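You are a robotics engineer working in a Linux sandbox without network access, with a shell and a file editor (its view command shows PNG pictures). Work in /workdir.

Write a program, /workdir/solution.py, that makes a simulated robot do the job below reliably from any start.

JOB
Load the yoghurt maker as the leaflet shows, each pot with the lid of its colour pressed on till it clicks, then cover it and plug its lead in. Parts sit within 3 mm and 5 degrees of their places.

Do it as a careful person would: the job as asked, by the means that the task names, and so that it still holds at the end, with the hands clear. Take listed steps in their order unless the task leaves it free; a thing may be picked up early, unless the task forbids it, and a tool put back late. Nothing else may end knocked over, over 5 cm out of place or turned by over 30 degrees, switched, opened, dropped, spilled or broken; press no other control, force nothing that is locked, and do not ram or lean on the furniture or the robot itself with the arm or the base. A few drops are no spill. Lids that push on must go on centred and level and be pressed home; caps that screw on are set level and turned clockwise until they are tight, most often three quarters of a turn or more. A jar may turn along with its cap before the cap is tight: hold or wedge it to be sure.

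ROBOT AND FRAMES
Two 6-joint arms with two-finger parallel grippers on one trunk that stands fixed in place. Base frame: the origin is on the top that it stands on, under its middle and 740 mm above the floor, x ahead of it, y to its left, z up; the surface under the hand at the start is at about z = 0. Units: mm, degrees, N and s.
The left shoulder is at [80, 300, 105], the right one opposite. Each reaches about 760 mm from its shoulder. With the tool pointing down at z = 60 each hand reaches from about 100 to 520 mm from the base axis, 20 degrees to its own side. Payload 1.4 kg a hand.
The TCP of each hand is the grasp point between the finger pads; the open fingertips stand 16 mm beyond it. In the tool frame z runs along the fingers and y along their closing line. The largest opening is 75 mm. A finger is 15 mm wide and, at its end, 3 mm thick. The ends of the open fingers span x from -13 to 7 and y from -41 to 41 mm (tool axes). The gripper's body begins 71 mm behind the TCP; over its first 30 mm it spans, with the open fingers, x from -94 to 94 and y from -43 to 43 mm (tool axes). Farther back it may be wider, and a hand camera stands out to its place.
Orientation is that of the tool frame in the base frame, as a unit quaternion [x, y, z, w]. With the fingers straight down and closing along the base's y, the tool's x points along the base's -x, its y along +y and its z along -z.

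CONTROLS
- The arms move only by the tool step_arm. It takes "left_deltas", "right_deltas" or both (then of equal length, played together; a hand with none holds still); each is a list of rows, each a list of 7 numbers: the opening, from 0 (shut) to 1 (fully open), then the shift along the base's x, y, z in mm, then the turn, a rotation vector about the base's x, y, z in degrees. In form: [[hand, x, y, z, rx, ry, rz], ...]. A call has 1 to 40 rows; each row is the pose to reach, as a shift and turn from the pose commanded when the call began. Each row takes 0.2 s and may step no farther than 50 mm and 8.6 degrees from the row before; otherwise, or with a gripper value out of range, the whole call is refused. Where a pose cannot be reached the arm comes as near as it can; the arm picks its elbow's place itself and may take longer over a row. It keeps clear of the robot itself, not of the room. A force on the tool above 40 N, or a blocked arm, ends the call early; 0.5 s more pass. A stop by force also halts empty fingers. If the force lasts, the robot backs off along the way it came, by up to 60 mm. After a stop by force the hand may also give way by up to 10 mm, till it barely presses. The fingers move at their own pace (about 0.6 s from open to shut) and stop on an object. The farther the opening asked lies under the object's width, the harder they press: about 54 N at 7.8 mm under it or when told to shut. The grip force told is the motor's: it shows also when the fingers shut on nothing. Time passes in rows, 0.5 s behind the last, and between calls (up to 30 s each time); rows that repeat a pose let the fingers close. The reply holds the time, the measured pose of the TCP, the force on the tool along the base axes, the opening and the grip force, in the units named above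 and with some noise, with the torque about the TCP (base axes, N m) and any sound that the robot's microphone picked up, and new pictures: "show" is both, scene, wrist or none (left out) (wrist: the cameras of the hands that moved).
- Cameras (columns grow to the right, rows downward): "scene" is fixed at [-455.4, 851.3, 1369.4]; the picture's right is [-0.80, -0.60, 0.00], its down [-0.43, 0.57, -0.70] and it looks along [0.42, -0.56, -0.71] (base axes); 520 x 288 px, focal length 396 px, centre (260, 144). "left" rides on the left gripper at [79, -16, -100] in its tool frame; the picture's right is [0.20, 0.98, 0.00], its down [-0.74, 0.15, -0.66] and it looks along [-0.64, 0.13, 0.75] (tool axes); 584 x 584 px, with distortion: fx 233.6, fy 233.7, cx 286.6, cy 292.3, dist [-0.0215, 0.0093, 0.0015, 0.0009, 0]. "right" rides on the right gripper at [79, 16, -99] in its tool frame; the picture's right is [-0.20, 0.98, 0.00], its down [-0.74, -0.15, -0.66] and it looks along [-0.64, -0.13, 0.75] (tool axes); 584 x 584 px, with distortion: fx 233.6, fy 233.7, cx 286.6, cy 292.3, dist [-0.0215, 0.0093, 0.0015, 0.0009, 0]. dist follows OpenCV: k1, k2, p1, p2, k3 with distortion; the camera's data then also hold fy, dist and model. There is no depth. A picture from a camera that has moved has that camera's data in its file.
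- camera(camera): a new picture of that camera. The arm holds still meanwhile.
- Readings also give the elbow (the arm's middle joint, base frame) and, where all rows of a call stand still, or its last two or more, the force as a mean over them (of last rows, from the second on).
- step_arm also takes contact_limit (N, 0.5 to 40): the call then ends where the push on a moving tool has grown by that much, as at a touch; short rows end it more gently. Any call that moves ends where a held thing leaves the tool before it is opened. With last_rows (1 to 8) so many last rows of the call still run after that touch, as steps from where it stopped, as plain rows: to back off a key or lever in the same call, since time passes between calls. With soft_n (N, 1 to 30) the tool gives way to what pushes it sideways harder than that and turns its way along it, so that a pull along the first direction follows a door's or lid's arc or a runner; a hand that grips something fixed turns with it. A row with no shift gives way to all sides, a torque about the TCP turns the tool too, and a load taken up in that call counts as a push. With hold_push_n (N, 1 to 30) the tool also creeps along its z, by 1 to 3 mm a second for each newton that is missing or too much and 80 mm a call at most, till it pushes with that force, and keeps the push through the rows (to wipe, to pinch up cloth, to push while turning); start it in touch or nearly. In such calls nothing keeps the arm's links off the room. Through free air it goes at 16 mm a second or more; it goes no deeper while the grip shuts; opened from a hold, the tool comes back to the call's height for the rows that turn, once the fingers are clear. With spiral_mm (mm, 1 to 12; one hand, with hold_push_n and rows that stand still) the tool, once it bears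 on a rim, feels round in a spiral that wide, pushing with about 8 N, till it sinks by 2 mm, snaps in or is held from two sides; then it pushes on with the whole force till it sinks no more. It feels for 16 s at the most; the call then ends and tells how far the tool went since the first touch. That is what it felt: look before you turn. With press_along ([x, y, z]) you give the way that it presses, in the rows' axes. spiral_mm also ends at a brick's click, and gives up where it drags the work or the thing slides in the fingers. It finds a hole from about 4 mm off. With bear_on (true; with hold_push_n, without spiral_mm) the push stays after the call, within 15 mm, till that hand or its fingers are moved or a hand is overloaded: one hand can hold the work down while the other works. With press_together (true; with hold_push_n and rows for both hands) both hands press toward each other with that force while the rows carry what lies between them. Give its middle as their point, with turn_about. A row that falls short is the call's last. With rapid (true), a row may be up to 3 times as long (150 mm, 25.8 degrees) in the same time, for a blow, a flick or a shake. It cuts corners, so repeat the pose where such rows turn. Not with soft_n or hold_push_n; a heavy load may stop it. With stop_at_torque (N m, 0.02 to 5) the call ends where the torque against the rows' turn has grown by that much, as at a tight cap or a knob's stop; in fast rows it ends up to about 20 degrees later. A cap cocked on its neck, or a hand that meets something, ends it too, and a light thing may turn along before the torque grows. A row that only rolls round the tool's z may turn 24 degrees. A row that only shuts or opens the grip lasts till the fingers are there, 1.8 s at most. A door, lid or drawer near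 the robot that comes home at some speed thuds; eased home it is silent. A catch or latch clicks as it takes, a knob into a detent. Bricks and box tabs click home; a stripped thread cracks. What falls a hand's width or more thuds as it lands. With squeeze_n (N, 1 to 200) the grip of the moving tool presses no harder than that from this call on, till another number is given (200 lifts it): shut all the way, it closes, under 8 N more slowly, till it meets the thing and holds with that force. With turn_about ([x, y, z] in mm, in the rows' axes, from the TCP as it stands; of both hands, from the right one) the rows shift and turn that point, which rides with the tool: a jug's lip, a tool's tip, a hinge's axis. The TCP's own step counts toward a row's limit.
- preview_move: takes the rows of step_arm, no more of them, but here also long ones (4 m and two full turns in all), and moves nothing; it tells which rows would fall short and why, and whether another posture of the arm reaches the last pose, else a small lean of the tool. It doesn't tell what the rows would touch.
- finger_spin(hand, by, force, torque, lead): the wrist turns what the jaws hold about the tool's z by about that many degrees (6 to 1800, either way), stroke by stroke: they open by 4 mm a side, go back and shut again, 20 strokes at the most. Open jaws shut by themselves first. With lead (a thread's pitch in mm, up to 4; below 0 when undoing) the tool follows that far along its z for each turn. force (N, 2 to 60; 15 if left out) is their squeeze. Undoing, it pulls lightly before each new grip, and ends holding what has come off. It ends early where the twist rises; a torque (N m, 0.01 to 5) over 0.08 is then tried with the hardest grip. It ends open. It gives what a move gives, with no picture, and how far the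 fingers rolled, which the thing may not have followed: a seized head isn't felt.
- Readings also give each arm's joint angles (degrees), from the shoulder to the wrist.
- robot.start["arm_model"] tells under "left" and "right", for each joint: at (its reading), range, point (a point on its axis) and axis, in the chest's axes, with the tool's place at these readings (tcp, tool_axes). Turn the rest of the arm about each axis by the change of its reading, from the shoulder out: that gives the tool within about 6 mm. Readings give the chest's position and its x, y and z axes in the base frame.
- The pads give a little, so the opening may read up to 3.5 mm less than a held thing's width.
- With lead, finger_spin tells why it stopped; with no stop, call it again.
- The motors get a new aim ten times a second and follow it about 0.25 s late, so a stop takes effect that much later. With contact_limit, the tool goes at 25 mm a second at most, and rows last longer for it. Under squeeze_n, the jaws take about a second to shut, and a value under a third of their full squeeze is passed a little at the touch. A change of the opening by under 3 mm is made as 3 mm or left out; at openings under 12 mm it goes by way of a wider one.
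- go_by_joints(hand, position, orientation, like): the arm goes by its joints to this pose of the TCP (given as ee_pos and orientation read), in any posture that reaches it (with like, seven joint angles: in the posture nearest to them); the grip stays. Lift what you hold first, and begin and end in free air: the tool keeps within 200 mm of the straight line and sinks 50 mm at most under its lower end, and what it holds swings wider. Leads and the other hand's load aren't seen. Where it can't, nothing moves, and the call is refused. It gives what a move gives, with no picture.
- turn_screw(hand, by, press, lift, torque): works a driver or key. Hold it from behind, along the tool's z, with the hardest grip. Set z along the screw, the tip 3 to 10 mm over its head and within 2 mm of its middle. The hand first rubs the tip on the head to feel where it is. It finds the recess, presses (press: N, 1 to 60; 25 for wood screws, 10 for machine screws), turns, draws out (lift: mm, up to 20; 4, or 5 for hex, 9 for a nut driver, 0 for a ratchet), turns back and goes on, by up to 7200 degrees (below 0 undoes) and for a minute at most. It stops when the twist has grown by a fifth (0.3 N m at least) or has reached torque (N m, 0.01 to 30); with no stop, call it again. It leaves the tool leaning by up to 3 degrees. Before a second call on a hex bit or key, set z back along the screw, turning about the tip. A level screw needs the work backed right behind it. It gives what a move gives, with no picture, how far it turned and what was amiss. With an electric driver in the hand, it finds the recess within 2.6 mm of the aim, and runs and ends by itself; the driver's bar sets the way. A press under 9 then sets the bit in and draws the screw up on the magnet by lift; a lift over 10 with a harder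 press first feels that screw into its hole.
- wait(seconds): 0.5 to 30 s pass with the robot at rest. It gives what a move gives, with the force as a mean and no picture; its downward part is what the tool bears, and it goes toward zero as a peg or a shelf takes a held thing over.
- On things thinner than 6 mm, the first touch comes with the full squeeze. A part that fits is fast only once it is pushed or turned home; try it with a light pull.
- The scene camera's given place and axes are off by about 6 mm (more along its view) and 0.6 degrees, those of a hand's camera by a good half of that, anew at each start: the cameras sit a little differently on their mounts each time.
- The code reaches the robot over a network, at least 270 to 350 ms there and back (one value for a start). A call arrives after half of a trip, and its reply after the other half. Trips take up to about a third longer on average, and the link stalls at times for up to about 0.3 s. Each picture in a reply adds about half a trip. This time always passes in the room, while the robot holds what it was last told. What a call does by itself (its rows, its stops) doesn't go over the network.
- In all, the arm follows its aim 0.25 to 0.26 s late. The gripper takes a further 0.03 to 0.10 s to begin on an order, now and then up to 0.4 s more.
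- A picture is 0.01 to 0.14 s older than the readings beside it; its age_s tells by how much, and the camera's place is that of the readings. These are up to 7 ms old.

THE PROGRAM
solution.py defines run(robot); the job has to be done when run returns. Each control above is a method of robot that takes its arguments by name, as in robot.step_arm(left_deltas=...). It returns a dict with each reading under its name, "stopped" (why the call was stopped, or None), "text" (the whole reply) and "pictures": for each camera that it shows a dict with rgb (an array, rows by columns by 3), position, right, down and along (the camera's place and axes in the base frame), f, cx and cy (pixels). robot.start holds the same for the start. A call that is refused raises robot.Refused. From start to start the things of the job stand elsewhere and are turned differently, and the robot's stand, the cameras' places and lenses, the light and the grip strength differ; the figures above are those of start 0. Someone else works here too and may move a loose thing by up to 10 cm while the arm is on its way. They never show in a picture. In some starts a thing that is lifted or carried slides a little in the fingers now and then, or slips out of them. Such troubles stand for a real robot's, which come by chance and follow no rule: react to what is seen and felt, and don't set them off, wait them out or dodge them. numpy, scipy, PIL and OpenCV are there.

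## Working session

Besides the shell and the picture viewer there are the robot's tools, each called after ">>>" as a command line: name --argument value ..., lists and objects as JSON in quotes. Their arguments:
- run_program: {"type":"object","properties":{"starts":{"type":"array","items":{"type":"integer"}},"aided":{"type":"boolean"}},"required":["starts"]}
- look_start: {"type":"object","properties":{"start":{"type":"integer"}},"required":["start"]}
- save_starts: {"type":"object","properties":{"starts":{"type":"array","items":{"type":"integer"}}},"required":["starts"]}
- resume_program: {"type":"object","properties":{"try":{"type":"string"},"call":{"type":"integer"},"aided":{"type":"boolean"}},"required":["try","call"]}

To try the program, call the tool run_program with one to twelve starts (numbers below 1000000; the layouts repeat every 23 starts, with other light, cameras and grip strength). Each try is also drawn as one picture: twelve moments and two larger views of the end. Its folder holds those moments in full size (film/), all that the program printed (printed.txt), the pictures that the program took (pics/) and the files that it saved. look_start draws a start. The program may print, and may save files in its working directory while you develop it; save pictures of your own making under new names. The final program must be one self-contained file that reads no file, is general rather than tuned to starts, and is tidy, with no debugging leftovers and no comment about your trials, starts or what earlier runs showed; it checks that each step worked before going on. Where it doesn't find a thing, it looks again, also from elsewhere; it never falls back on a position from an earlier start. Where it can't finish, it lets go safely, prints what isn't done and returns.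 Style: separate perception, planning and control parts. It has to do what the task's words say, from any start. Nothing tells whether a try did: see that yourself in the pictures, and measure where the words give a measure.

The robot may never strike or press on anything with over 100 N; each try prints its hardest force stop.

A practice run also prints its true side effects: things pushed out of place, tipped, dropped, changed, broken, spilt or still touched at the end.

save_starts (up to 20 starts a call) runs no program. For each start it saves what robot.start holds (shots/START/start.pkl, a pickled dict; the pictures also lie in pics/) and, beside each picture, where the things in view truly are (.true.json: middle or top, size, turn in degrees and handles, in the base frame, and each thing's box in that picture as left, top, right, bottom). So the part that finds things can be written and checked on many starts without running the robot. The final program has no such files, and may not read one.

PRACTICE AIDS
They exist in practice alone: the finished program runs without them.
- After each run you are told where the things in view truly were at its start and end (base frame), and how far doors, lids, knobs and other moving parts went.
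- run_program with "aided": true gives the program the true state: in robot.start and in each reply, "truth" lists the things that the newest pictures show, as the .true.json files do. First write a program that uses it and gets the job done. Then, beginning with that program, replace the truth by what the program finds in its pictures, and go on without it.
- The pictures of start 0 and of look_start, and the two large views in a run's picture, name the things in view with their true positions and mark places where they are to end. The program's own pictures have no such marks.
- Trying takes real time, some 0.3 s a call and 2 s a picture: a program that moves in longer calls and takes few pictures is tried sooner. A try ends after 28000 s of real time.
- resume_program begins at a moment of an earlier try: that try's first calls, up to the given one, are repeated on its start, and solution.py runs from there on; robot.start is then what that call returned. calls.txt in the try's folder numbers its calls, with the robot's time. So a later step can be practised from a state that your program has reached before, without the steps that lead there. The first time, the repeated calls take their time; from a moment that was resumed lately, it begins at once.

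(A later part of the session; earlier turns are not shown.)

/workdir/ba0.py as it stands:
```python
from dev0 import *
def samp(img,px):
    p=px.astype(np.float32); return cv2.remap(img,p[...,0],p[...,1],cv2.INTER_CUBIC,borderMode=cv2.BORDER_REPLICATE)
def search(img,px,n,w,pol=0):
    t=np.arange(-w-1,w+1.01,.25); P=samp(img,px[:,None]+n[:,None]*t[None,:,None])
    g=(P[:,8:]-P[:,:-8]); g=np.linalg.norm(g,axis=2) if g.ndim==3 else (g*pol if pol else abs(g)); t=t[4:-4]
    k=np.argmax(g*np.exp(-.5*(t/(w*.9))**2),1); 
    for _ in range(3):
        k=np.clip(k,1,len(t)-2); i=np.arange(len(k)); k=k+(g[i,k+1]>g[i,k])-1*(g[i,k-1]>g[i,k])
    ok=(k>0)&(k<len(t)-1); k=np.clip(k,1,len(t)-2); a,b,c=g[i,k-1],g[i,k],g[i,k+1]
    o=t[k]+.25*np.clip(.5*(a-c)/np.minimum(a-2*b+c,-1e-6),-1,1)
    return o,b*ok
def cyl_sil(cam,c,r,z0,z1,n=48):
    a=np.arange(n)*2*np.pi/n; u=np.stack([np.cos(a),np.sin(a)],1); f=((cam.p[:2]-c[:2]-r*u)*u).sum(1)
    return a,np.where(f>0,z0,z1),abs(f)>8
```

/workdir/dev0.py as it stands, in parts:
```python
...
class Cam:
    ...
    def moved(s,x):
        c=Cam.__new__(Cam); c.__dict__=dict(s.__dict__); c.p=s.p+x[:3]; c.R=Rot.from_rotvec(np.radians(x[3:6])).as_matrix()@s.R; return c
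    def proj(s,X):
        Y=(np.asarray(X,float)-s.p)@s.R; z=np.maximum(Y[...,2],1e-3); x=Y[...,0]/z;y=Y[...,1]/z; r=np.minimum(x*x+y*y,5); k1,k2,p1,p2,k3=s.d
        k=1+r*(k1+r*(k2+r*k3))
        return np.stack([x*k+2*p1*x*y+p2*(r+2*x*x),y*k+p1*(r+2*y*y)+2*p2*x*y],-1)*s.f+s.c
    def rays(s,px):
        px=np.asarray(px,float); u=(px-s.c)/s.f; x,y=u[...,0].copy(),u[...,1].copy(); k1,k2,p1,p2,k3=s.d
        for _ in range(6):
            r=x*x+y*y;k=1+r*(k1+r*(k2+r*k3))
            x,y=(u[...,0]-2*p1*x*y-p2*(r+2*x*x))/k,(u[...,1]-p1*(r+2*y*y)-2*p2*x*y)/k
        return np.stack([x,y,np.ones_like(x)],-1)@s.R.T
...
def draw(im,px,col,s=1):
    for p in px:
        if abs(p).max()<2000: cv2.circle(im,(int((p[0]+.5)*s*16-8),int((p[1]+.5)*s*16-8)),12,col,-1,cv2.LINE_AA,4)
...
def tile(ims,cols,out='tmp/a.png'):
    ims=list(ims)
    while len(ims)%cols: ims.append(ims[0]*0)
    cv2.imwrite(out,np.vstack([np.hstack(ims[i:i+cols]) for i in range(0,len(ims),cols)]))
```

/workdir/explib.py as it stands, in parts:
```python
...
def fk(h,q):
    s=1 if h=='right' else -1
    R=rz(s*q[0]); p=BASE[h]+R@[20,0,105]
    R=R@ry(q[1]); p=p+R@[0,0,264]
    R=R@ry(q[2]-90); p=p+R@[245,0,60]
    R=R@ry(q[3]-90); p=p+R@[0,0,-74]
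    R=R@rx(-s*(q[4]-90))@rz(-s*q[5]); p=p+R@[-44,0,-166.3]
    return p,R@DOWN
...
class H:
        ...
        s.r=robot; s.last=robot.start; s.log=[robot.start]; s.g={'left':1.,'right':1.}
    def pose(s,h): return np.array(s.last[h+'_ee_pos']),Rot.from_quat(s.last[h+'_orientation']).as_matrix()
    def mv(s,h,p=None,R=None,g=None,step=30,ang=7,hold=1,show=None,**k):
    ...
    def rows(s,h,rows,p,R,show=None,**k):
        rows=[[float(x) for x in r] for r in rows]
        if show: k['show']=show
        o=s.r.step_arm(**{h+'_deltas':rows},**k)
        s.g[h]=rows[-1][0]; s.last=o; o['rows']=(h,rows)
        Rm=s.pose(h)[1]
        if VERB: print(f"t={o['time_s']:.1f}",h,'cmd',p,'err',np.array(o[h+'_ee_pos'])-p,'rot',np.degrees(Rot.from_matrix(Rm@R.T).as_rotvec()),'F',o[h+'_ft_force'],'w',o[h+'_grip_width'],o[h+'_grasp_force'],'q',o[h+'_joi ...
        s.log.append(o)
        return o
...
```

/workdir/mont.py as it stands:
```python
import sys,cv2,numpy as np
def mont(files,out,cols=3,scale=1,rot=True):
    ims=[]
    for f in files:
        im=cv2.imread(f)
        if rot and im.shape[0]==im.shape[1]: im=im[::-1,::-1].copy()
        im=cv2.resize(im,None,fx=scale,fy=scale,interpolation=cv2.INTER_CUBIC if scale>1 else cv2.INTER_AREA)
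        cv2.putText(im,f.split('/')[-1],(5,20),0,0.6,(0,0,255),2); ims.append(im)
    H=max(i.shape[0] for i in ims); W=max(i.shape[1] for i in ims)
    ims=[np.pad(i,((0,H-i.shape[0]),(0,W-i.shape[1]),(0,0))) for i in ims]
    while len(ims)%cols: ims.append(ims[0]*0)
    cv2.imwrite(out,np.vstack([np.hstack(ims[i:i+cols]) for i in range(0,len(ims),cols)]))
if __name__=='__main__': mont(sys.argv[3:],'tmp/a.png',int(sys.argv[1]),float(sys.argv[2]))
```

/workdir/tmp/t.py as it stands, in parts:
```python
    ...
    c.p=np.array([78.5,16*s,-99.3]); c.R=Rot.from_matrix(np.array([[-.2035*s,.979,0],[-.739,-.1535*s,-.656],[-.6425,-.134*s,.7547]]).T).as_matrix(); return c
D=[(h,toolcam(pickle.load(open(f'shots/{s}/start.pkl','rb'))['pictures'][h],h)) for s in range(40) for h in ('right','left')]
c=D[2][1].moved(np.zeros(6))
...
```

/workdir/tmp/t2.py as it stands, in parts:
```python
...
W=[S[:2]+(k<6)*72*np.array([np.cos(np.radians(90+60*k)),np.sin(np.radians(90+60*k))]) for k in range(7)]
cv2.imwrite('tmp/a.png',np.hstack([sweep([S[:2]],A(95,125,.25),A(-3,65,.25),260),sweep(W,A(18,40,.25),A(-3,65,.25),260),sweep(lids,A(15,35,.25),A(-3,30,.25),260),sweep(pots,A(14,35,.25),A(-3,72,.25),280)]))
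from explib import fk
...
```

```bash
cd /workdir && cat > tmp/g1.py <<'E'
from ba0 import *
def toolcam(pic,h):
    c=Cam(pic); s=1 if h=='right' else -1
    c.p=np.array([78.5,16*s,-99.3]); c.R=Rot.from_matrix(np.array([[-.2035*s,.979,0],[-.739,-.1535*s,-.656],[-.6425,-.134*s,.7547]]).T).as_matrix(); return c
L=pickle.load(open('runs/005_start1/log.pkl','rb'))
ims=[o['pictures']['right']['rgb'] for o in L if 'right' in o['pictures']]
m=np.mean(ims,0); m=(np.clip(m/160,0,1)**.6*255).astype(np.uint8)
c=toolcam(L[0]['pictures']['right'],'right')
s=3.5
im=cv2.resize(m[230:540,90:500,::-1],None,fx=s,fy=s,interpolation=cv2.INTER_CUBIC)
for x in range(100,500,20): cv2.putText(im,str(x),(int((x-90+.5)*s)-12,12),0,.4,(0,0,255)); cv2.line(im,(int((x-90+.5)*s),14),(int((x-90+.5)*s),22),(0,0,255))
for y in range(240,540,20): cv2.putText(im,str(y),(0,int((y-230+.5)*s)+4),0,.4,(0,0,255))
for sy in (1,-1):
  for P in ([7,37.5,16],[-7,37.5,16],[-13,37.5,16],[7,41,16],[0,37.5,0]):
    p=c.proj(np.array(P)*[1,sy,1]); print(P,sy,p); cv2.circle(im,(int((p[0]-90+.5)*s),int((p[1]-230+.5)*s)),2,(0,0,255),-1)
cv2.imwrite('tmp/a.png',im)
for st in (0,1,5):
  d=pickle.load(open(f'shots/{st}/start.pkl','rb'))
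  for h in ('left','right'):
    R=Rot.from_quat(d[h+'_orientation']).as_matrix(); k=Cam(d['pictures'][h]); print(st,h,(k.p-d[h+'_ee_pos'])@R,(R.T@k.R).T.ravel().round(3))
E
./py tmp/g1.py
```

```text
[7, 37.5, 16] 1 [350.46 245.52]
[-7, 37.5, 16] 1 [351.15 265.86]
[-13, 37.5, 16] 1 [351.42 273.81]
[7, 41, 16] 1 [356.84 244.41]
[0, 37.5, 0] 1 [357.16 272.43]
[7, 37.5, 16] -1 [223.75 268.03]
[-7, 37.5, 16] -1 [231.95 285.65]
[-13, 37.5, 16] -1 [235.17 292.58]
[7, 41, 16] -1 [218.3  269.01]
[0, 37.5, 0] -1 [222.62 294.2 ]
0 left [ 78.11 -16.52 -98.84] [ 0.2   0.98 -0.   -0.74  0.15 -0.66 -0.64  0.14  0.75]
0 right [ 79.23  16.07 -99.48] [-0.2   0.98 -0.   -0.74 -0.15 -0.66 -0.64 -0.13  0.75]
1 left [ 79.   -15.82 -98.98] [ 0.2   0.98 -0.   -0.74  0.15 -0.66 -0.64  0.13  0.75]
1 right [ 78.36  16.22 -99.56] [-0.2   0.98 -0.   -0.74 -0.15 -0.66 -0.64 -0.13  0.76]
5 left [ 79.64 -15.85 -98.64] [ 0.2   0.98  0.   -0.74  0.15 -0.66 -0.64  0.13  0.76]
5 right [ 78.71  16.62 -99.4 ] [-0.2   0.98 -0.   -0.74 -0.15 -0.66 -0.64 -0.13  0.75]
```

View /workdir/tmp/a.png

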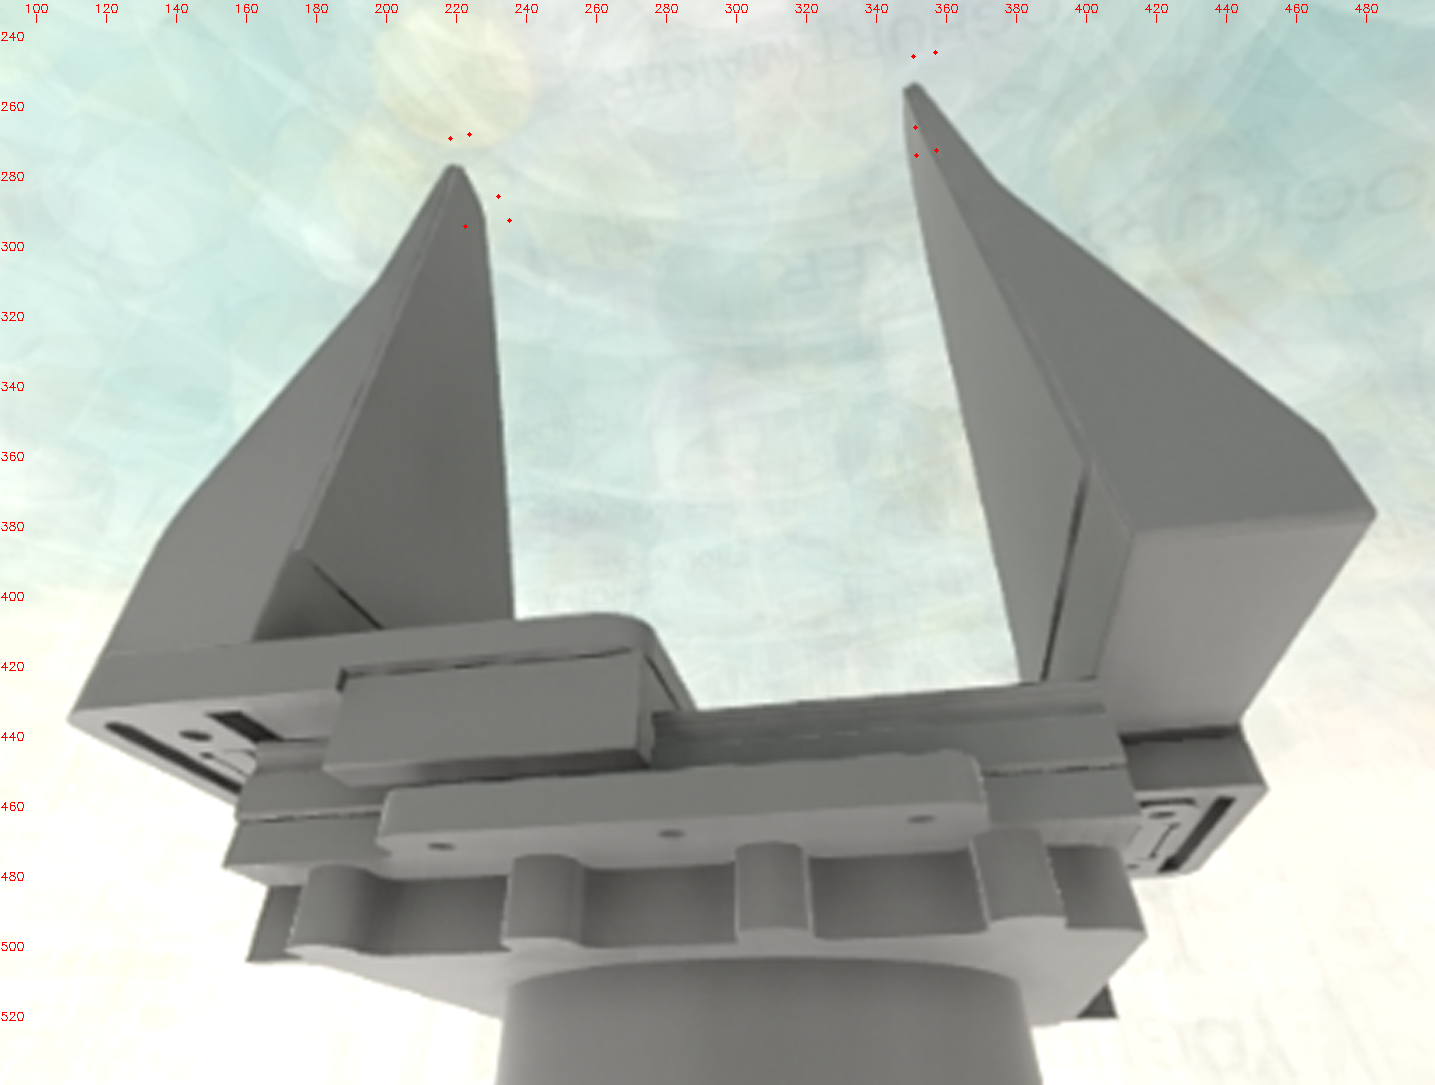

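```bash
cd /workdir && cat > tmp/g2.py <<'E'
from ba0 import *
np.set_printoptions(precision=2)
D=[]
for s in range(40):
  d=pickle.load(open(f'shots/{s}/start.pkl','rb'))
  for h in ('right','left'):
    R=Rot.from_quat(d[h+'_orientation']).as_matrix(); k=Cam(d['pictures'][h]); k.p=(k.p-d[h+'_ee_pos'])@R; k.R=R.T@k.R
    k.g=np.log(cv2.GaussianBlur(k.rgb.astype(np.float32),(0,0),.6).mean(2)+25); k.w=d[h+'_grip_width']; D.append(k)
print('stated',np.std([k.p for k in D[::2]],0),np.mean([k.p for k in D[::2]],0),np.mean([k.w for k in D]))
def verts(v):
    xc,xb,zc,xa,yd,xe,ye,ze,xf,yf=v
    return dict(C=[xc,37.5,zc],B=[xb,37.5,zc],A=[xa,37.5,-35],D=[xc,yd,zc],E=[xe,ye,ze],F=[xf,yf,-40])
SEG=[('C','B',3,.25,.75),('B','A',14,.05,.95),('E','D',8,.1,.85),('F','E',10,.1,.9),('D','C',1,.5,.5)]
def pts(v):
    V=verts(v); X=[];T=[]
    for sy in (1,-1):
        for a,b,n,t0,t1 in SEG:
            A,B=np.array(V[a])*[1,sy,1],np.array(V[b])*[1,sy,1]
            for t in np.linspace(t0,t1,n): X.append(A+(B-A)*t); T.append((B-A)*sy/np.linalg.norm(B-A))
    return np.array(X),np.array(T)
v=np.array([3,-6,14,-35,39.5,6,45,-5,12,62.]); M=np.zeros((len(D),6)); PRI=np.r_[[3.3]*3,[.35]*3]
def edges(k,m,v,w):
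    c=k.moved(m); X,T=pts(v); p=c.proj(X); t=c.proj(X+T)-p; t/=np.linalg.norm(t,axis=1)[:,None]; n=np.stack([t[:,1],-t[:,0]],1)
    o,s=search(k.g,p,n,w,-1); return p+n*o[:,None],n,s>.08
def res(k,m,v,E): return ((k.moved(m).proj(pts(v)[0])-E[0])*E[1]).sum(1)*E[2]
for it,w in enumerate((12,10,8,5,4,3,2,2)):
    Es=[]
    for i,k in enumerate(D):
        E=edges(k,M[i],v,w); Es.append(E)
        M[i]=least_squares(lambda m:np.r_[res(k,m,v,E)/(w/4),m/PRI],M[i],loss='soft_l1',max_nfev=10).x
    # joint step by Schur complement
    for _ in range(2):
        Hs=np.eye(10)*1e-3; g=np.zeros(10); st=[]
        for i,k in enumerate(D):
            r=res(k,M[i],v,Es[i]); W=1/(.4**2*(1+(r/(w/4))**2))
            Jm=np.stack([(res(k,M[i]+e*1e-3,v,Es[i])-r)/1e-3 for e in np.eye(6)],1); Jv=np.stack([(res(k,M[i],v+e*1e-3,Es[i])-r)/1e-3 for e in np.eye(10)],1)
            A=np.linalg.inv(Jm.T@(Jm*W[:,None])+np.diag(PRI**-2)); B=Jm.T@(Jv*W[:,None]); gm=Jm.T@(W*r)+M[i]/PRI**2
            Hs+=Jv.T@(Jv*W[:,None])-B.T@A@B; g+=Jv.T@(W*r)-B.T@A@gm; st.append((A,B,gm))
        dv=-np.linalg.solve(Hs+np.eye(10)*.5,g); v=v+dv
        for i,(A,B,gm) in enumerate(st): M[i]-=A@(gm+B@dv)
    R=np.array([res(k,M[i],v,Es[i]) for i,k in enumerate(D)])
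    print(w,v,'mean',M.mean(0),'sd',M.std(0),'res',np.median(abs(R)),np.mean([E[2] for E in Es]))
print(M[:6]); print(np.median(R,0))
ims=[]
for i in range(8):
    im=cv2.resize(D[i].rgb[230:420,120:480,::-1],None,fx=2,fy=2); draw(im,D[i].moved(M[i]).proj(pts(v)[0])-[120,230],(0,0,255),2); ims.append(im)
tile(ims[:6],2)
E
./py tmp/g2.py
```

```text
stated [0.63 0.42 0.44] [ 78.92  16.37 -99.34] 74.985
12 [  5.02  -6.73  23.54 -45.06  40.97  10.92  44.26  -9.18  10.11  61.72] mean [ 0.08 -0.23  7.61 -0.18  0.07 -0.05] sd [3.06 2.76 3.89 1.01 1.51 0.49] res 0.38950318193604627 0.8845486111111112
10 [  6.27  -6.89  16.45 -41.39  39.88   9.27  43.28 -14.84  12.81  48.52] mean [-0.14 -0.21  0.33 -0.18  0.   -0.04] sd [2.84 3.13 3.39 1.09 0.56 0.43] res 0.18015029397291973 0.9538194444444444
8 [  6.39  -6.62  15.59 -40.98  40.09   9.19  43.23 -14.49  11.09  51.6 ] mean [ 0.02 -0.   -0.35 -0.09 -0.01 -0.03] sd [2.67 2.85 3.56 0.66 0.27 0.23] res 0.13772919938182854 0.9807291666666667
5 [  6.43  -6.55  15.88 -41.21  40.04   9.23  43.27 -14.54  10.81  52.16] mean [ 0.01  0.05 -0.05 -0.08 -0.01 -0.01] sd [2.67 2.82 3.6  0.63 0.24 0.18] res 0.13573506631398424 0.9795138888888889
4 [  6.44  -6.53  15.9  -41.19  40.04   9.22  43.28 -14.51  10.73  52.27] mean [ 0.    0.07 -0.03 -0.08 -0.01 -0.01] sd [2.67 2.78 3.61 0.61 0.23 0.18] res 0.13589627055752712 0.9782986111111112
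3 [  6.49  -6.52  15.87 -41.17  40.02   9.16  43.32 -14.42  10.63  52.39] mean [ 0.    0.07 -0.03 -0.08 -0.01 -0.01] sd [2.68 2.72 3.61 0.57 0.22 0.17] res 0.1304491448288706 0.9758680555555556
2 [  6.57  -6.53  15.82 -41.15  39.98   9.02  43.42 -14.23  10.41  52.65] mean [ 0.    0.06 -0.04 -0.07 -0.01 -0.01] sd [2.69 2.62 3.6  0.5  0.21 0.18] res 0.12761196285583448 0.9732638888888889
2 [  6.57  -6.54  15.86 -41.19  39.98   9.01  43.43 -14.21  10.38  52.71] mean [ 0.    0.06 -0.   -0.08 -0.01 -0.01] sd [2.69 2.63 3.59 0.5  0.21 0.18] res 0.12822056775872887 0.9737847222222222
[[ 2.6   5.37 -2.99 -0.66 -0.14 -0.06]
 [ 0.56  0.3   1.4   0.33  0.3   0.11]
 [ 2.82  0.81  2.28 -0.73  0.1   0.13]
 [-3.02  3.12  4.82  0.45 -0.2   0.05]
 [ 0.2  -2.4   0.26 -0.91 -0.12  0.29]
 [-1.18  0.37 -1.6   0.66 -0.06 -0.2 ]]
[-0.03  0.02  0.02 -0.43 -0.24  0.    0.27  0.32  0.25  0.15  0.11  0.05 -0.01 -0.09 -0.14 -0.18 -0.26 -0.03 -0.02 -0.03 -0.01  0.02  0.06  0.01  0.01  0.    0.   -0.    0.03  0.    0.   -0.   -0.03
  0.02 -0.   -0.18  0.03  0.07  0.04 -0.46 -0.26  0.04  0.22  0.28  0.26  0.19  0.11  0.02 -0.06 -0.1  -0.15 -0.19 -0.33 -0.05 -0.03  0.01 -0.    0.04  0.04  0.01  0.   -0.01 -0.02 -0.    0.02  0.01
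 -0.   -0.   -0.02  0.01 -0.   -0.07]
```

```bash
cd /workdir && ./py mont.py 5 0.55 $(for s in 0 2 3 4 5 7 8 10 11 13 16 19 24 28 33; do echo shots/$s/pics/000_right.png; done)
```

```text
(no output)
```

View /workdir/tmp/a.png

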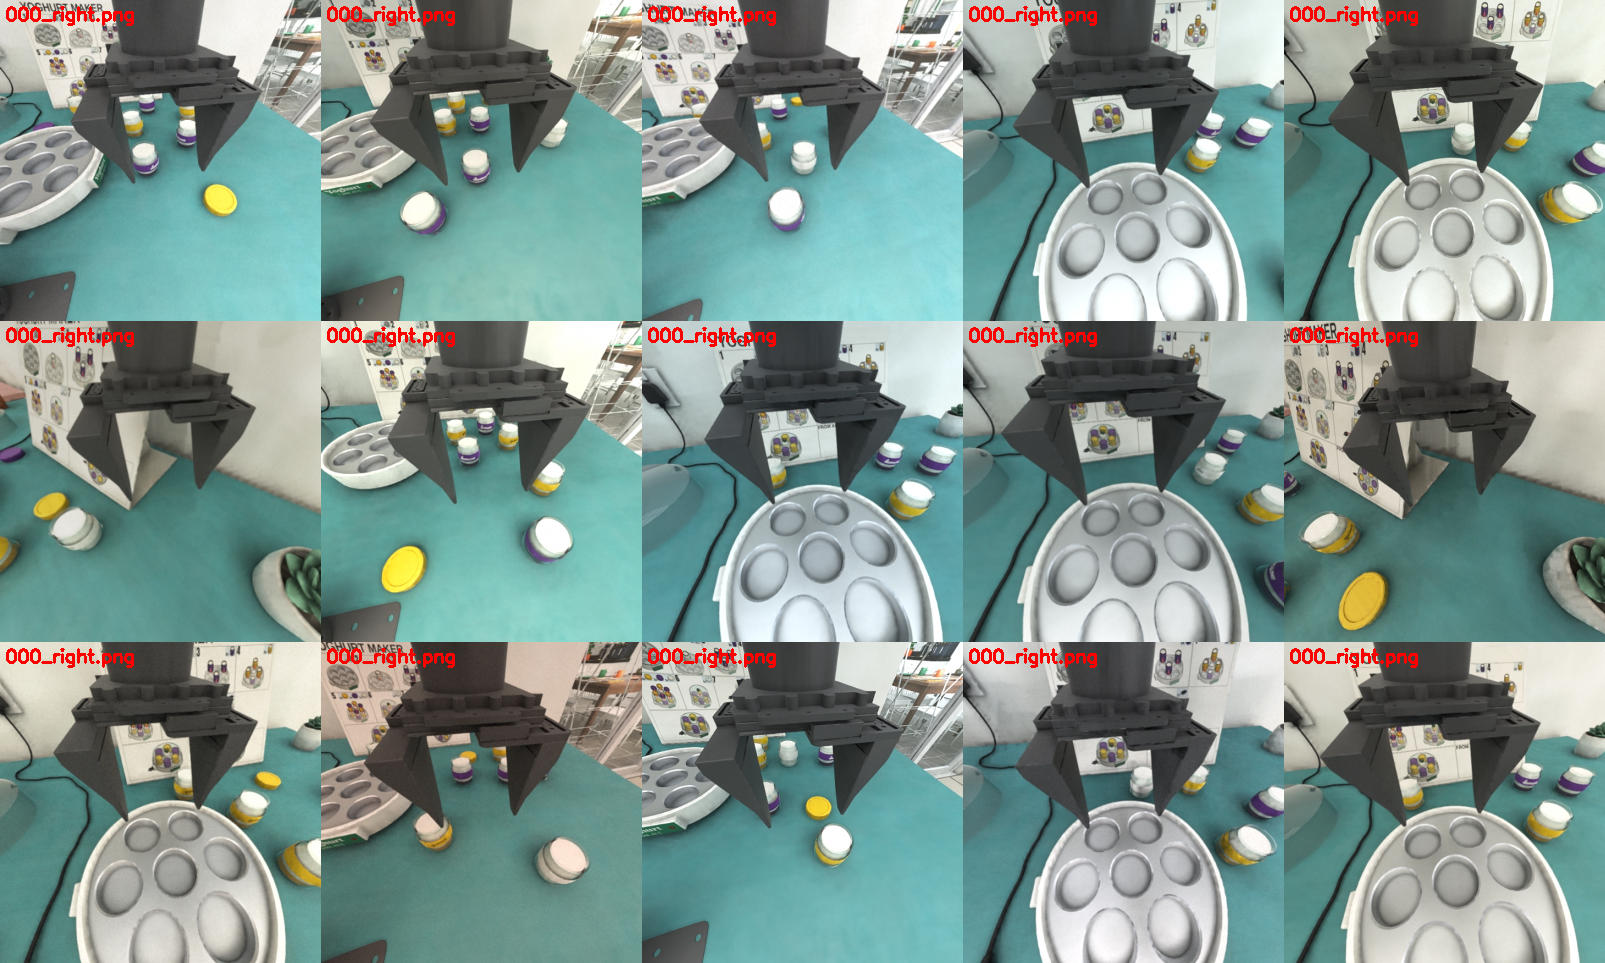

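```bash
cd /workdir && cat > tmp/c1.py <<'E'
from ba0 import *
ims=[]
for s in range(40):
  d=pickle.load(open(f'shots/{s}/start.pkl','rb'))
  row=[]
  for h in ('right','left'):
    im=cv2.GaussianBlur(d['pictures'][h]['rgb'].astype(np.float32),(0,0),1)
    g=im[470:580,255:340].reshape(-1,3).mean(0); w=im*g.mean()/g
    l=np.log(w+12); a=l[...,0]-l[...,1]; b=l[...,2]-l[...,1]
    m=(a<-.1)&(abs(b)<-a*.5); m[400:]=0
    row.append((h[0],(g/g[1]).round(2)[[0,2]],int(g[1]),np.percentile(a[m],[5,50,95]).round(2),np.percentile(b[m],[5,50,95]).round(2),int(np.median(w[m][:,1]))))
    if s in (0,1,3,5,7,8,10,13,19,24,28,33) and h=='left':
        H=np.histogram2d(b[:420].ravel(),a[:420].ravel(),[np.linspace(-2,1.2,129),np.linspace(-1.6,1.2,113)])[0]
        H=cv2.applyColorMap(np.clip(np.log1p(H)*35,0,255).astype(np.uint8),cv2.COLORMAP_TURBO); H=cv2.resize(H,None,fx=2.5,fy=2.5,interpolation=0)
        cv2.line(H,(160,0),(160,320),(255,255,255)); cv2.line(H,(0,200),(280,200),(255,255,255))
        ims.append(np.hstack([H,cv2.resize(np.clip(w,0,255).astype(np.uint8)[::-1,::-1,::-1],(320,320))]))
  if s%3==1: print(s,*row[0],'|',*row[1])
tile(ims,3)
E
./py tmp/c1.py
```

```text
1 r [1.03 0.96] 56 [-0.49 -0.44 -0.37] [-0.02 -0.    0.01] 157 | l [1.05 0.94] 59 [-0.49 -0.45 -0.21] [-0.01  0.01  0.02] 124
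4 r [0.96 1.  ] 61 [-0.49 -0.44 -0.21] [-0.01 -0.    0.01] 147 | l [1.01 0.97] 77 [-0.49 -0.42 -0.21] [-0.01  0.01  0.02] 182
7 r [1.02 0.93] 61 [-0.52 -0.46 -0.38] [-0.    0.01  0.03] 134 | l [1.04 0.88] 77 [-0.48 -0.39 -0.32] [0.   0.02 0.03] 215
10 r [0.92 1.03] 56 [-0.47 -0.43 -0.19] [-0.02 -0.    0.01] 139 | l [0.93 1.04] 62 [-0.49 -0.43 -0.2 ] [-0.02 -0.    0.01] 143
13 r [1.02 0.96] 60 [-0.48 -0.43 -0.34] [-0.02  0.    0.02] 116 | l [1.   0.96] 57 [-0.45 -0.38 -0.28] [-0.    0.    0.01] 165
16 r [1.04 0.93] 58 [-0.51 -0.46 -0.24] [-0.01  0.01  0.03] 133 | l [1.07 0.93] 75 [-0.51 -0.47 -0.22] [-0.01  0.02  0.03] 140
19 r [1.15 0.92] 51 [-0.52 -0.46 -0.4 ] [0.   0.02 0.03] 141 | l [1.04 0.97] 55 [-0.51 -0.46 -0.22] [-0.01  0.01  0.02] 133
22 r [0.98 1.  ] 66 [-0.51 -0.44 -0.32] [-0.02  0.    0.01] 132 | l [1.03 0.94] 67 [-0.48 -0.39 -0.33] [0.   0.02 0.03] 177
25 r [0.95 1.03] 75 [-0.49 -0.42 -0.33] [-0.03 -0.02 -0.01] 198 | l [0.9  1.07] 75 [-0.47 -0.41 -0.18] [-0.04 -0.02 -0.01] 170
28 r [1.   1.03] 65 [-0.48 -0.44 -0.23] [-0.02 -0.01  0.01] 131 | l [1.02 1.  ] 68 [-0.5  -0.45 -0.21] [-0.01  0.01  0.02] 126
31 r [1.01 1.01] 72 [-0.5  -0.44 -0.39] [-0.01  0.    0.01] 178 | l [0.99 1.01] 63 [-0.5  -0.45 -0.21] [-0.02 -0.01  0.  ] 149
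34 r [1.02 0.97] 55 [-0.51 -0.46 -0.19] [-0.01  0.01  0.02] 121 | l [1.05 0.93] 75 [-0.51 -0.46 -0.23] [-0.    0.02  0.03] 165
37 r [0.94 1.01] 43 [-0.47 -0.41 -0.33] [-0.01  0.    0.02] 102 | l [0.96 1.01] 50 [-0.48 -0.44 -0.2 ] [-0.01 -0.    0.01] 111
```

View /workdir/tmp/a.png

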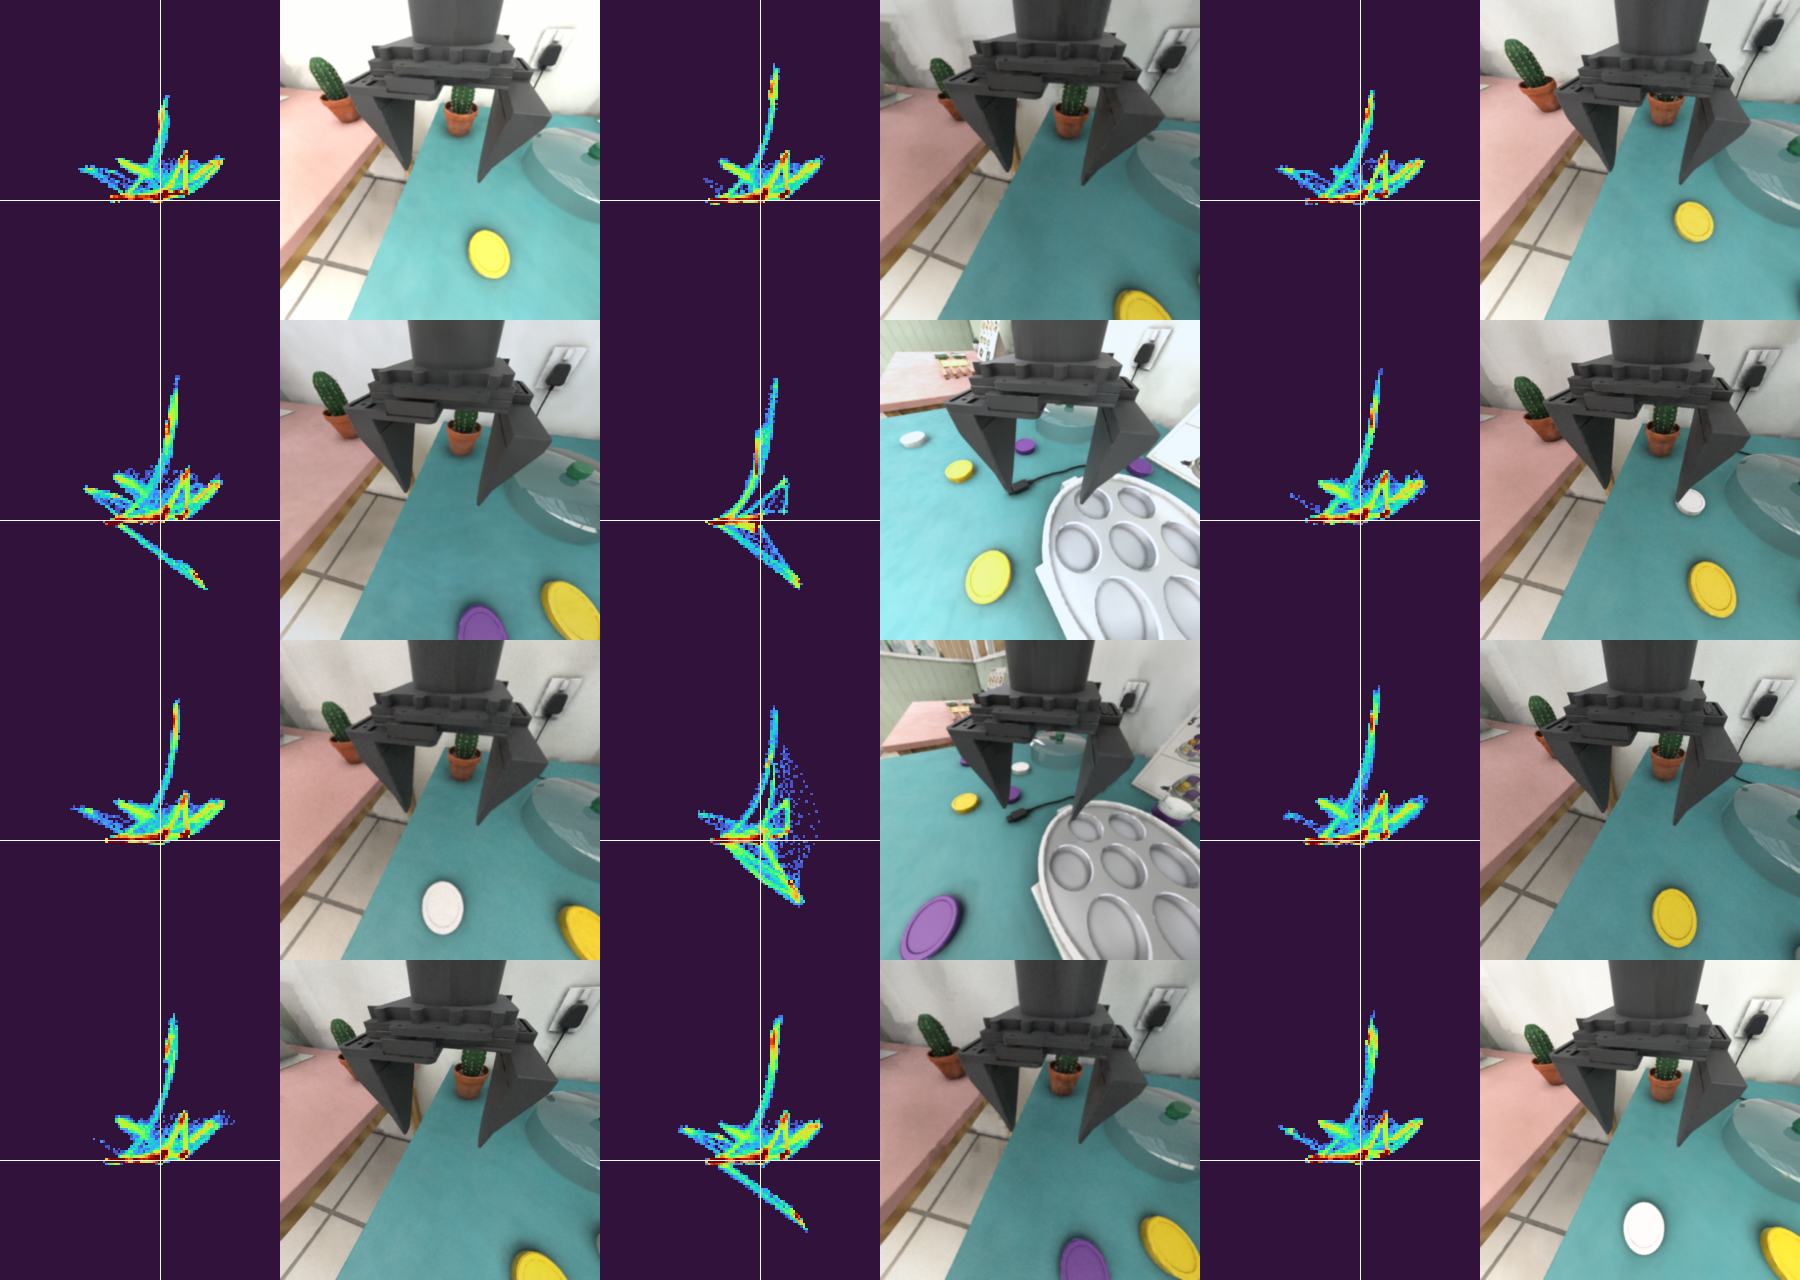

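```bash
mkdir -p /workdir/src && cd /workdir && cat > src/10_head.py <<'E'
"""Load a yoghurt maker with seven pots, lid them, cover it and plug it in.

The file has five parts: geometry, perception, planning, control and the job.
Units are mm, degrees and N. Poses are 4 x 4 matrices in the base frame.
"""
import math
from dataclasses import dataclass, field

import cv2
import numpy as np
from scipy import ndimage
from scipy.optimize import least_squares
from scipy.spatial.transform import Rotation


class Trouble(Exception):
    """A step did not work out as it should."""

E
cat > src/20_geometry.py <<'E'

# =============================================================================
# Geometry: poses and the arms' kinematics
# =============================================================================

def turn(axis, angle):
    """Pose that turns about the x (0), y (1) or z (2) axis."""
    c, s = math.cos(math.radians(angle)), math.sin(math.radians(angle))
    i, j = (axis + 1) % 3, (axis + 2) % 3
    pose = np.eye(4)
    pose[i, i], pose[i, j], pose[j, i], pose[j, j] = c, -s, s, c
    return pose


def shift(x, y, z):
    pose = np.eye(4)
    pose[:3, 3] = x, y, z
    return pose


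def twist(vector):
    """Pose from a shift and a rotation vector."""
    pose = shift(*vector[:3])
    pose[:3, :3] = cv2.Rodrigues(np.radians(np.asarray(vector[3:], float)))[0]
    return pose


def untwist(pose):
    return np.r_[pose[:3, 3], Rotation.from_matrix(pose[:3, :3]).as_rotvec(degrees=True)]


def inverse(pose):
    return np.linalg.inv(pose)


def apply(pose, points):
    return np.asarray(points, float) @ pose[:3, :3].T + pose[:3, 3]


def difference(start, end):
    """Shift and rotation vector from one pose to another, in base axes."""
    return np.r_[end[:3, 3] - start[:3, 3], untwist(end @ inverse(start))[3:]]


def length(vector):
    return float(np.linalg.norm(vector))


def bearing(vector):
    return math.degrees(math.atan2(vector[1], vector[0]))


def unit(angle):
    """Level unit vector(s) of a bearing."""
    a = np.radians(angle)
    return np.stack([np.cos(a), np.sin(a), np.zeros_like(a)], -1)


def wrap(angle, period=360.0):
    return (angle + period / 2) % period - period / 2


def lean(pose):
    """Angle between a pose's z axis and the vertical."""
    return math.degrees(math.acos(np.clip(pose[2, 2], -1, 1)))


def standing(place, yaw=0.0):
    return shift(*place) @ turn(2, yaw)


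DOWN = np.diag([-1.0, 1.0, -1.0, 1.0])
UP = np.array([0.0, 0.0, 1.0])


def hand_pose(place, heading, tilt, roll=0.0):
    """Fingers down, leant by tilt towards heading; the camera trails behind."""
    return standing(place, heading) @ turn(1, -tilt) @ turn(2, roll) @ DOWN


class Linkage:
    """The six moving joints of one arm."""
    LOW = np.array([-148.0, -88, 2, -88, 2, -118])
    HIGH = np.array([173.0, 118, 175, 88, 178, 118])
    SHOULDER, UPPER, FORE, RISE, WRIST = (20, 0, 105), 264.0, 245.0, 60.0, 74.0
    TOOL = np.array([44.0, 0.0, 166.3])

    def __init__(self, name):
        self.side = 1 if name == "right" else -1
        self.base = np.array([60.0, -300.0 * self.side, 0.0])

    def frames(self, q):
        """Poses at the shoulder, elbow, forearm's end, wrist and tool."""
        s = self.side
        shoulder = standing(self.base, s * q[0]) @ shift(*self.SHOULDER) @ turn(1, q[1])
        elbow = shoulder @ shift(0, 0, self.UPPER) @ turn(1, q[2] - 90)
        fore = elbow @ shift(self.FORE, 0, self.RISE) @ turn(1, q[3] - 90)
        wrist = fore @ shift(0, 0, -self.WRIST) @ turn(0, s * (90 - q[4])) @ turn(2, -s * q[5]) @ DOWN
        return shoulder, elbow, fore, wrist, wrist @ shift(*self.TOOL)

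    def forward(self, q):
        return self.frames(q)[-1]

    def joints(self, pose):
        """Joint angles for a tool pose, whatever their limits; None if too far."""
        wrist = pose[:3, 3] - pose[:3, :3] @ self.TOOL - self.base
        swing = bearing(wrist)
        m = turn(2, -swing) @ pose @ DOWN
        pitch = math.atan2(m[0, 2], m[2, 2])
        x = math.hypot(wrist[0], wrist[1]) - self.SHOULDER[0] + self.WRIST * math.sin(pitch)
        z = wrist[2] - self.SHOULDER[2] + self.WRIST * math.cos(pitch)
        fore = math.hypot(self.FORE, self.RISE)
        cosine = (x * x + z * z - self.UPPER ** 2 - fore ** 2) / (2 * self.UPPER * fore)
        if abs(cosine) > 1:
            return None
        bend = math.acos(cosine)
        q2 = math.atan2(x, z) - math.atan2(fore * math.sin(bend), self.UPPER + fore * cosine)
        q3 = bend + math.atan2(self.RISE, self.FORE)
        q5 = math.pi / 2 + self.side * math.asin(np.clip(m[1, 2], -1, 1))
        q6 = -self.side * math.atan2(m[1, 0], m[1, 1])
        return np.degrees([self.side * math.radians(swing), q2, q3, pitch - q2 - q3 + math.pi, q5, q6])

E
cat > build.py <<'E'
import sys,glob
parts=sorted(glob.glob('/workdir/src/*.py'))
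txt=''.join(open(p).read() for p in parts).rstrip()+'\n'
open('/workdir/core.py','w').write(txt)
if len(sys.argv)>1:
    for f in sys.argv[1:]:
        if f!='final': txt+='\n\n'+open(f).read()
    open('/workdir/solution.py','w').write(txt)
E
python3 build.py; ./py -c "
from core import *
import explib
np.set_printoptions(precision=2,suppress=True,linewidth=200)
for n in ('left','right'):
    k=Linkage(n); q=np.array([20,30,70,50,75,25.]); T=k.forward(q); print(T[:3,3],explib.fk(n,q)[0],k.joints(T))
k=Linkage('right')
def ok(r,z,t,roll=0):
    q=k.joints(hand_pose(k.base+[r,0,z],0,t,roll)); return q is not None and (q>k.LOW+3).all() and (q<k.HIGH-3).all() and q[2]>24
for t in (-20,-10,0,10,15,20,25,30,35,40,45,50,60,70,80):
    row=[]
    for z in (10,45,100,150,200):
        rs=[r for r in range(40,800,5) if ok(r,z,t)]; row.append((min(rs),max(rs)) if rs else None)
    print(t,row,'cam back/up',round(78.5*math.cos(math.radians(t))+99.3*math.sin(math.radians(t))),round(99.3*math.cos(math.radians(t))-78.5*math.sin(math.radians(t))))
"
```

```text
[494.01  77.11 131.21] [494.01  77.11 131.21] [20. 30. 70. 50. 75. 25.]
[494.01 -77.11 131.21] [494.01 -77.11 131.21] [20. 30. 70. 50. 75. 25.]
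-20 [(40, 350), (40, 315), (80, 210), None, None] cam back/up 40 120
-10 [(40, 410), (40, 385), (60, 315), None, None] cam back/up 60 111
0 [(40, 465), (40, 445), (50, 400), (135, 315), None] cam back/up 78 99
10 [(40, 510), (40, 495), (50, 465), (95, 415), (205, 310)] cam back/up 95 84
15 [(40, 530), (40, 520), (45, 495), (85, 455), (155, 385)] cam back/up 102 76
20 [(40, 550), (40, 540), (45, 515), (80, 485), (130, 435)] cam back/up 108 66
25 [(45, 575), (40, 560), (45, 540), (70, 510), (110, 470)] cam back/up 113 57
30 [(70, 595), (50, 585), (50, 560), (65, 535), (95, 500)] cam back/up 118 47
35 [(90, 620), (70, 605), (60, 585), (60, 560), (85, 525)] cam back/up 121 36
40 [(115, 640), (95, 630), (75, 610), (75, 585), (75, 550)] cam back/up 124 26
45 [(135, 660), (120, 650), (90, 630), (90, 610), (90, 575)] cam back/up 126 15
50 [(210, 680), (145, 670), (110, 655), (100, 630), (100, 600)] cam back/up 127 4
60 [(285, 715), (185, 710), (160, 695), (125, 675), (125, 650)] cam back/up 125 -18
70 [(325, 740), (310, 740), (205, 730), (175, 715), (145, 695)] cam back/up 120 -40
80 [(400, 760), (345, 760), (310, 755), (215, 745), (185, 730)] cam back/up 111 -60
```

```bash
cd /workdir && cat > tmp/g3.py <<'E'
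from ba0 import *
np.set_printoptions(precision=1)
d=pickle.load(open('shots/1/start.pkl','rb')); h='right'
R=Rot.from_quat(d[h+'_orientation']).as_matrix(); k=Cam(d['pictures'][h]); k.p=(k.p-d[h+'_ee_pos'])@R; k.R=R.T@k.R
c=k.moved(np.array([2.82,0.81,2.28,-0.73,0.1,0.13]))
def at(px,ax,v): d=c.rays(px); return c.p+d*(v-c.p[ax])/d[ax]
m=np.array([1,-1,1])
def tri(a,b):
    da,db=c.rays(a),c.rays(b); t=np.linalg.lstsq(np.stack([da,-db*m],1),c.p*m-c.p,rcond=None)[0]; return c.p+da*t[0],(c.p+db*t[1])*m
print('F',tri((468,354),(140,378)),'E',tri((375,282),(198,309)),'in',tri((401,359),(175,386)))
for px in ((413,383),(401,359),(381,424),(403,424)): print(px,at(px,1,37.5))
for px in ((483,376),(468,354),(108,435),(120,416),(262,404.5)): print(px,at(px,0,11))
L=pickle.load(open('runs/006_start1/log.pkl','rb'))
ims=[p['rgb'][::-1,::-1,::-1] for o in L[1:] for n,p in o['pictures'].items() if n!='scene']
print(len(ims)); tile(ims[-6:],3)
E
./py tmp/g3.py
```

```text
F (array([ -0.9,  66.1, -50. ]), array([  1.7,  64.8, -44. ])) E (array([  5.7,  44.9, -11.2]), array([  6.6,  44.8, -10.4])) in (array([  7.9,  40.7, -53.8]), array([  8. ,  40.7, -53.6]))
(413, 383) [ 19.   37.5 -67.6]
(401, 359) [ 17.9  37.5 -59.8]
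(381, 424) [-49.7  37.5 -53.4]
(403, 424) [ -6.4  37.5 -68.5]
(483, 376) [ 11.   58.9 -64. ]
(468, 354) [ 11.   59.  -56.8]
(108, 435) [ 11.  -56.7 -69.9]
(120, 416) [ 11.  -55.8 -64.2]
(262, 404.5) [ 11.   -5.2 -65.2]
4
```

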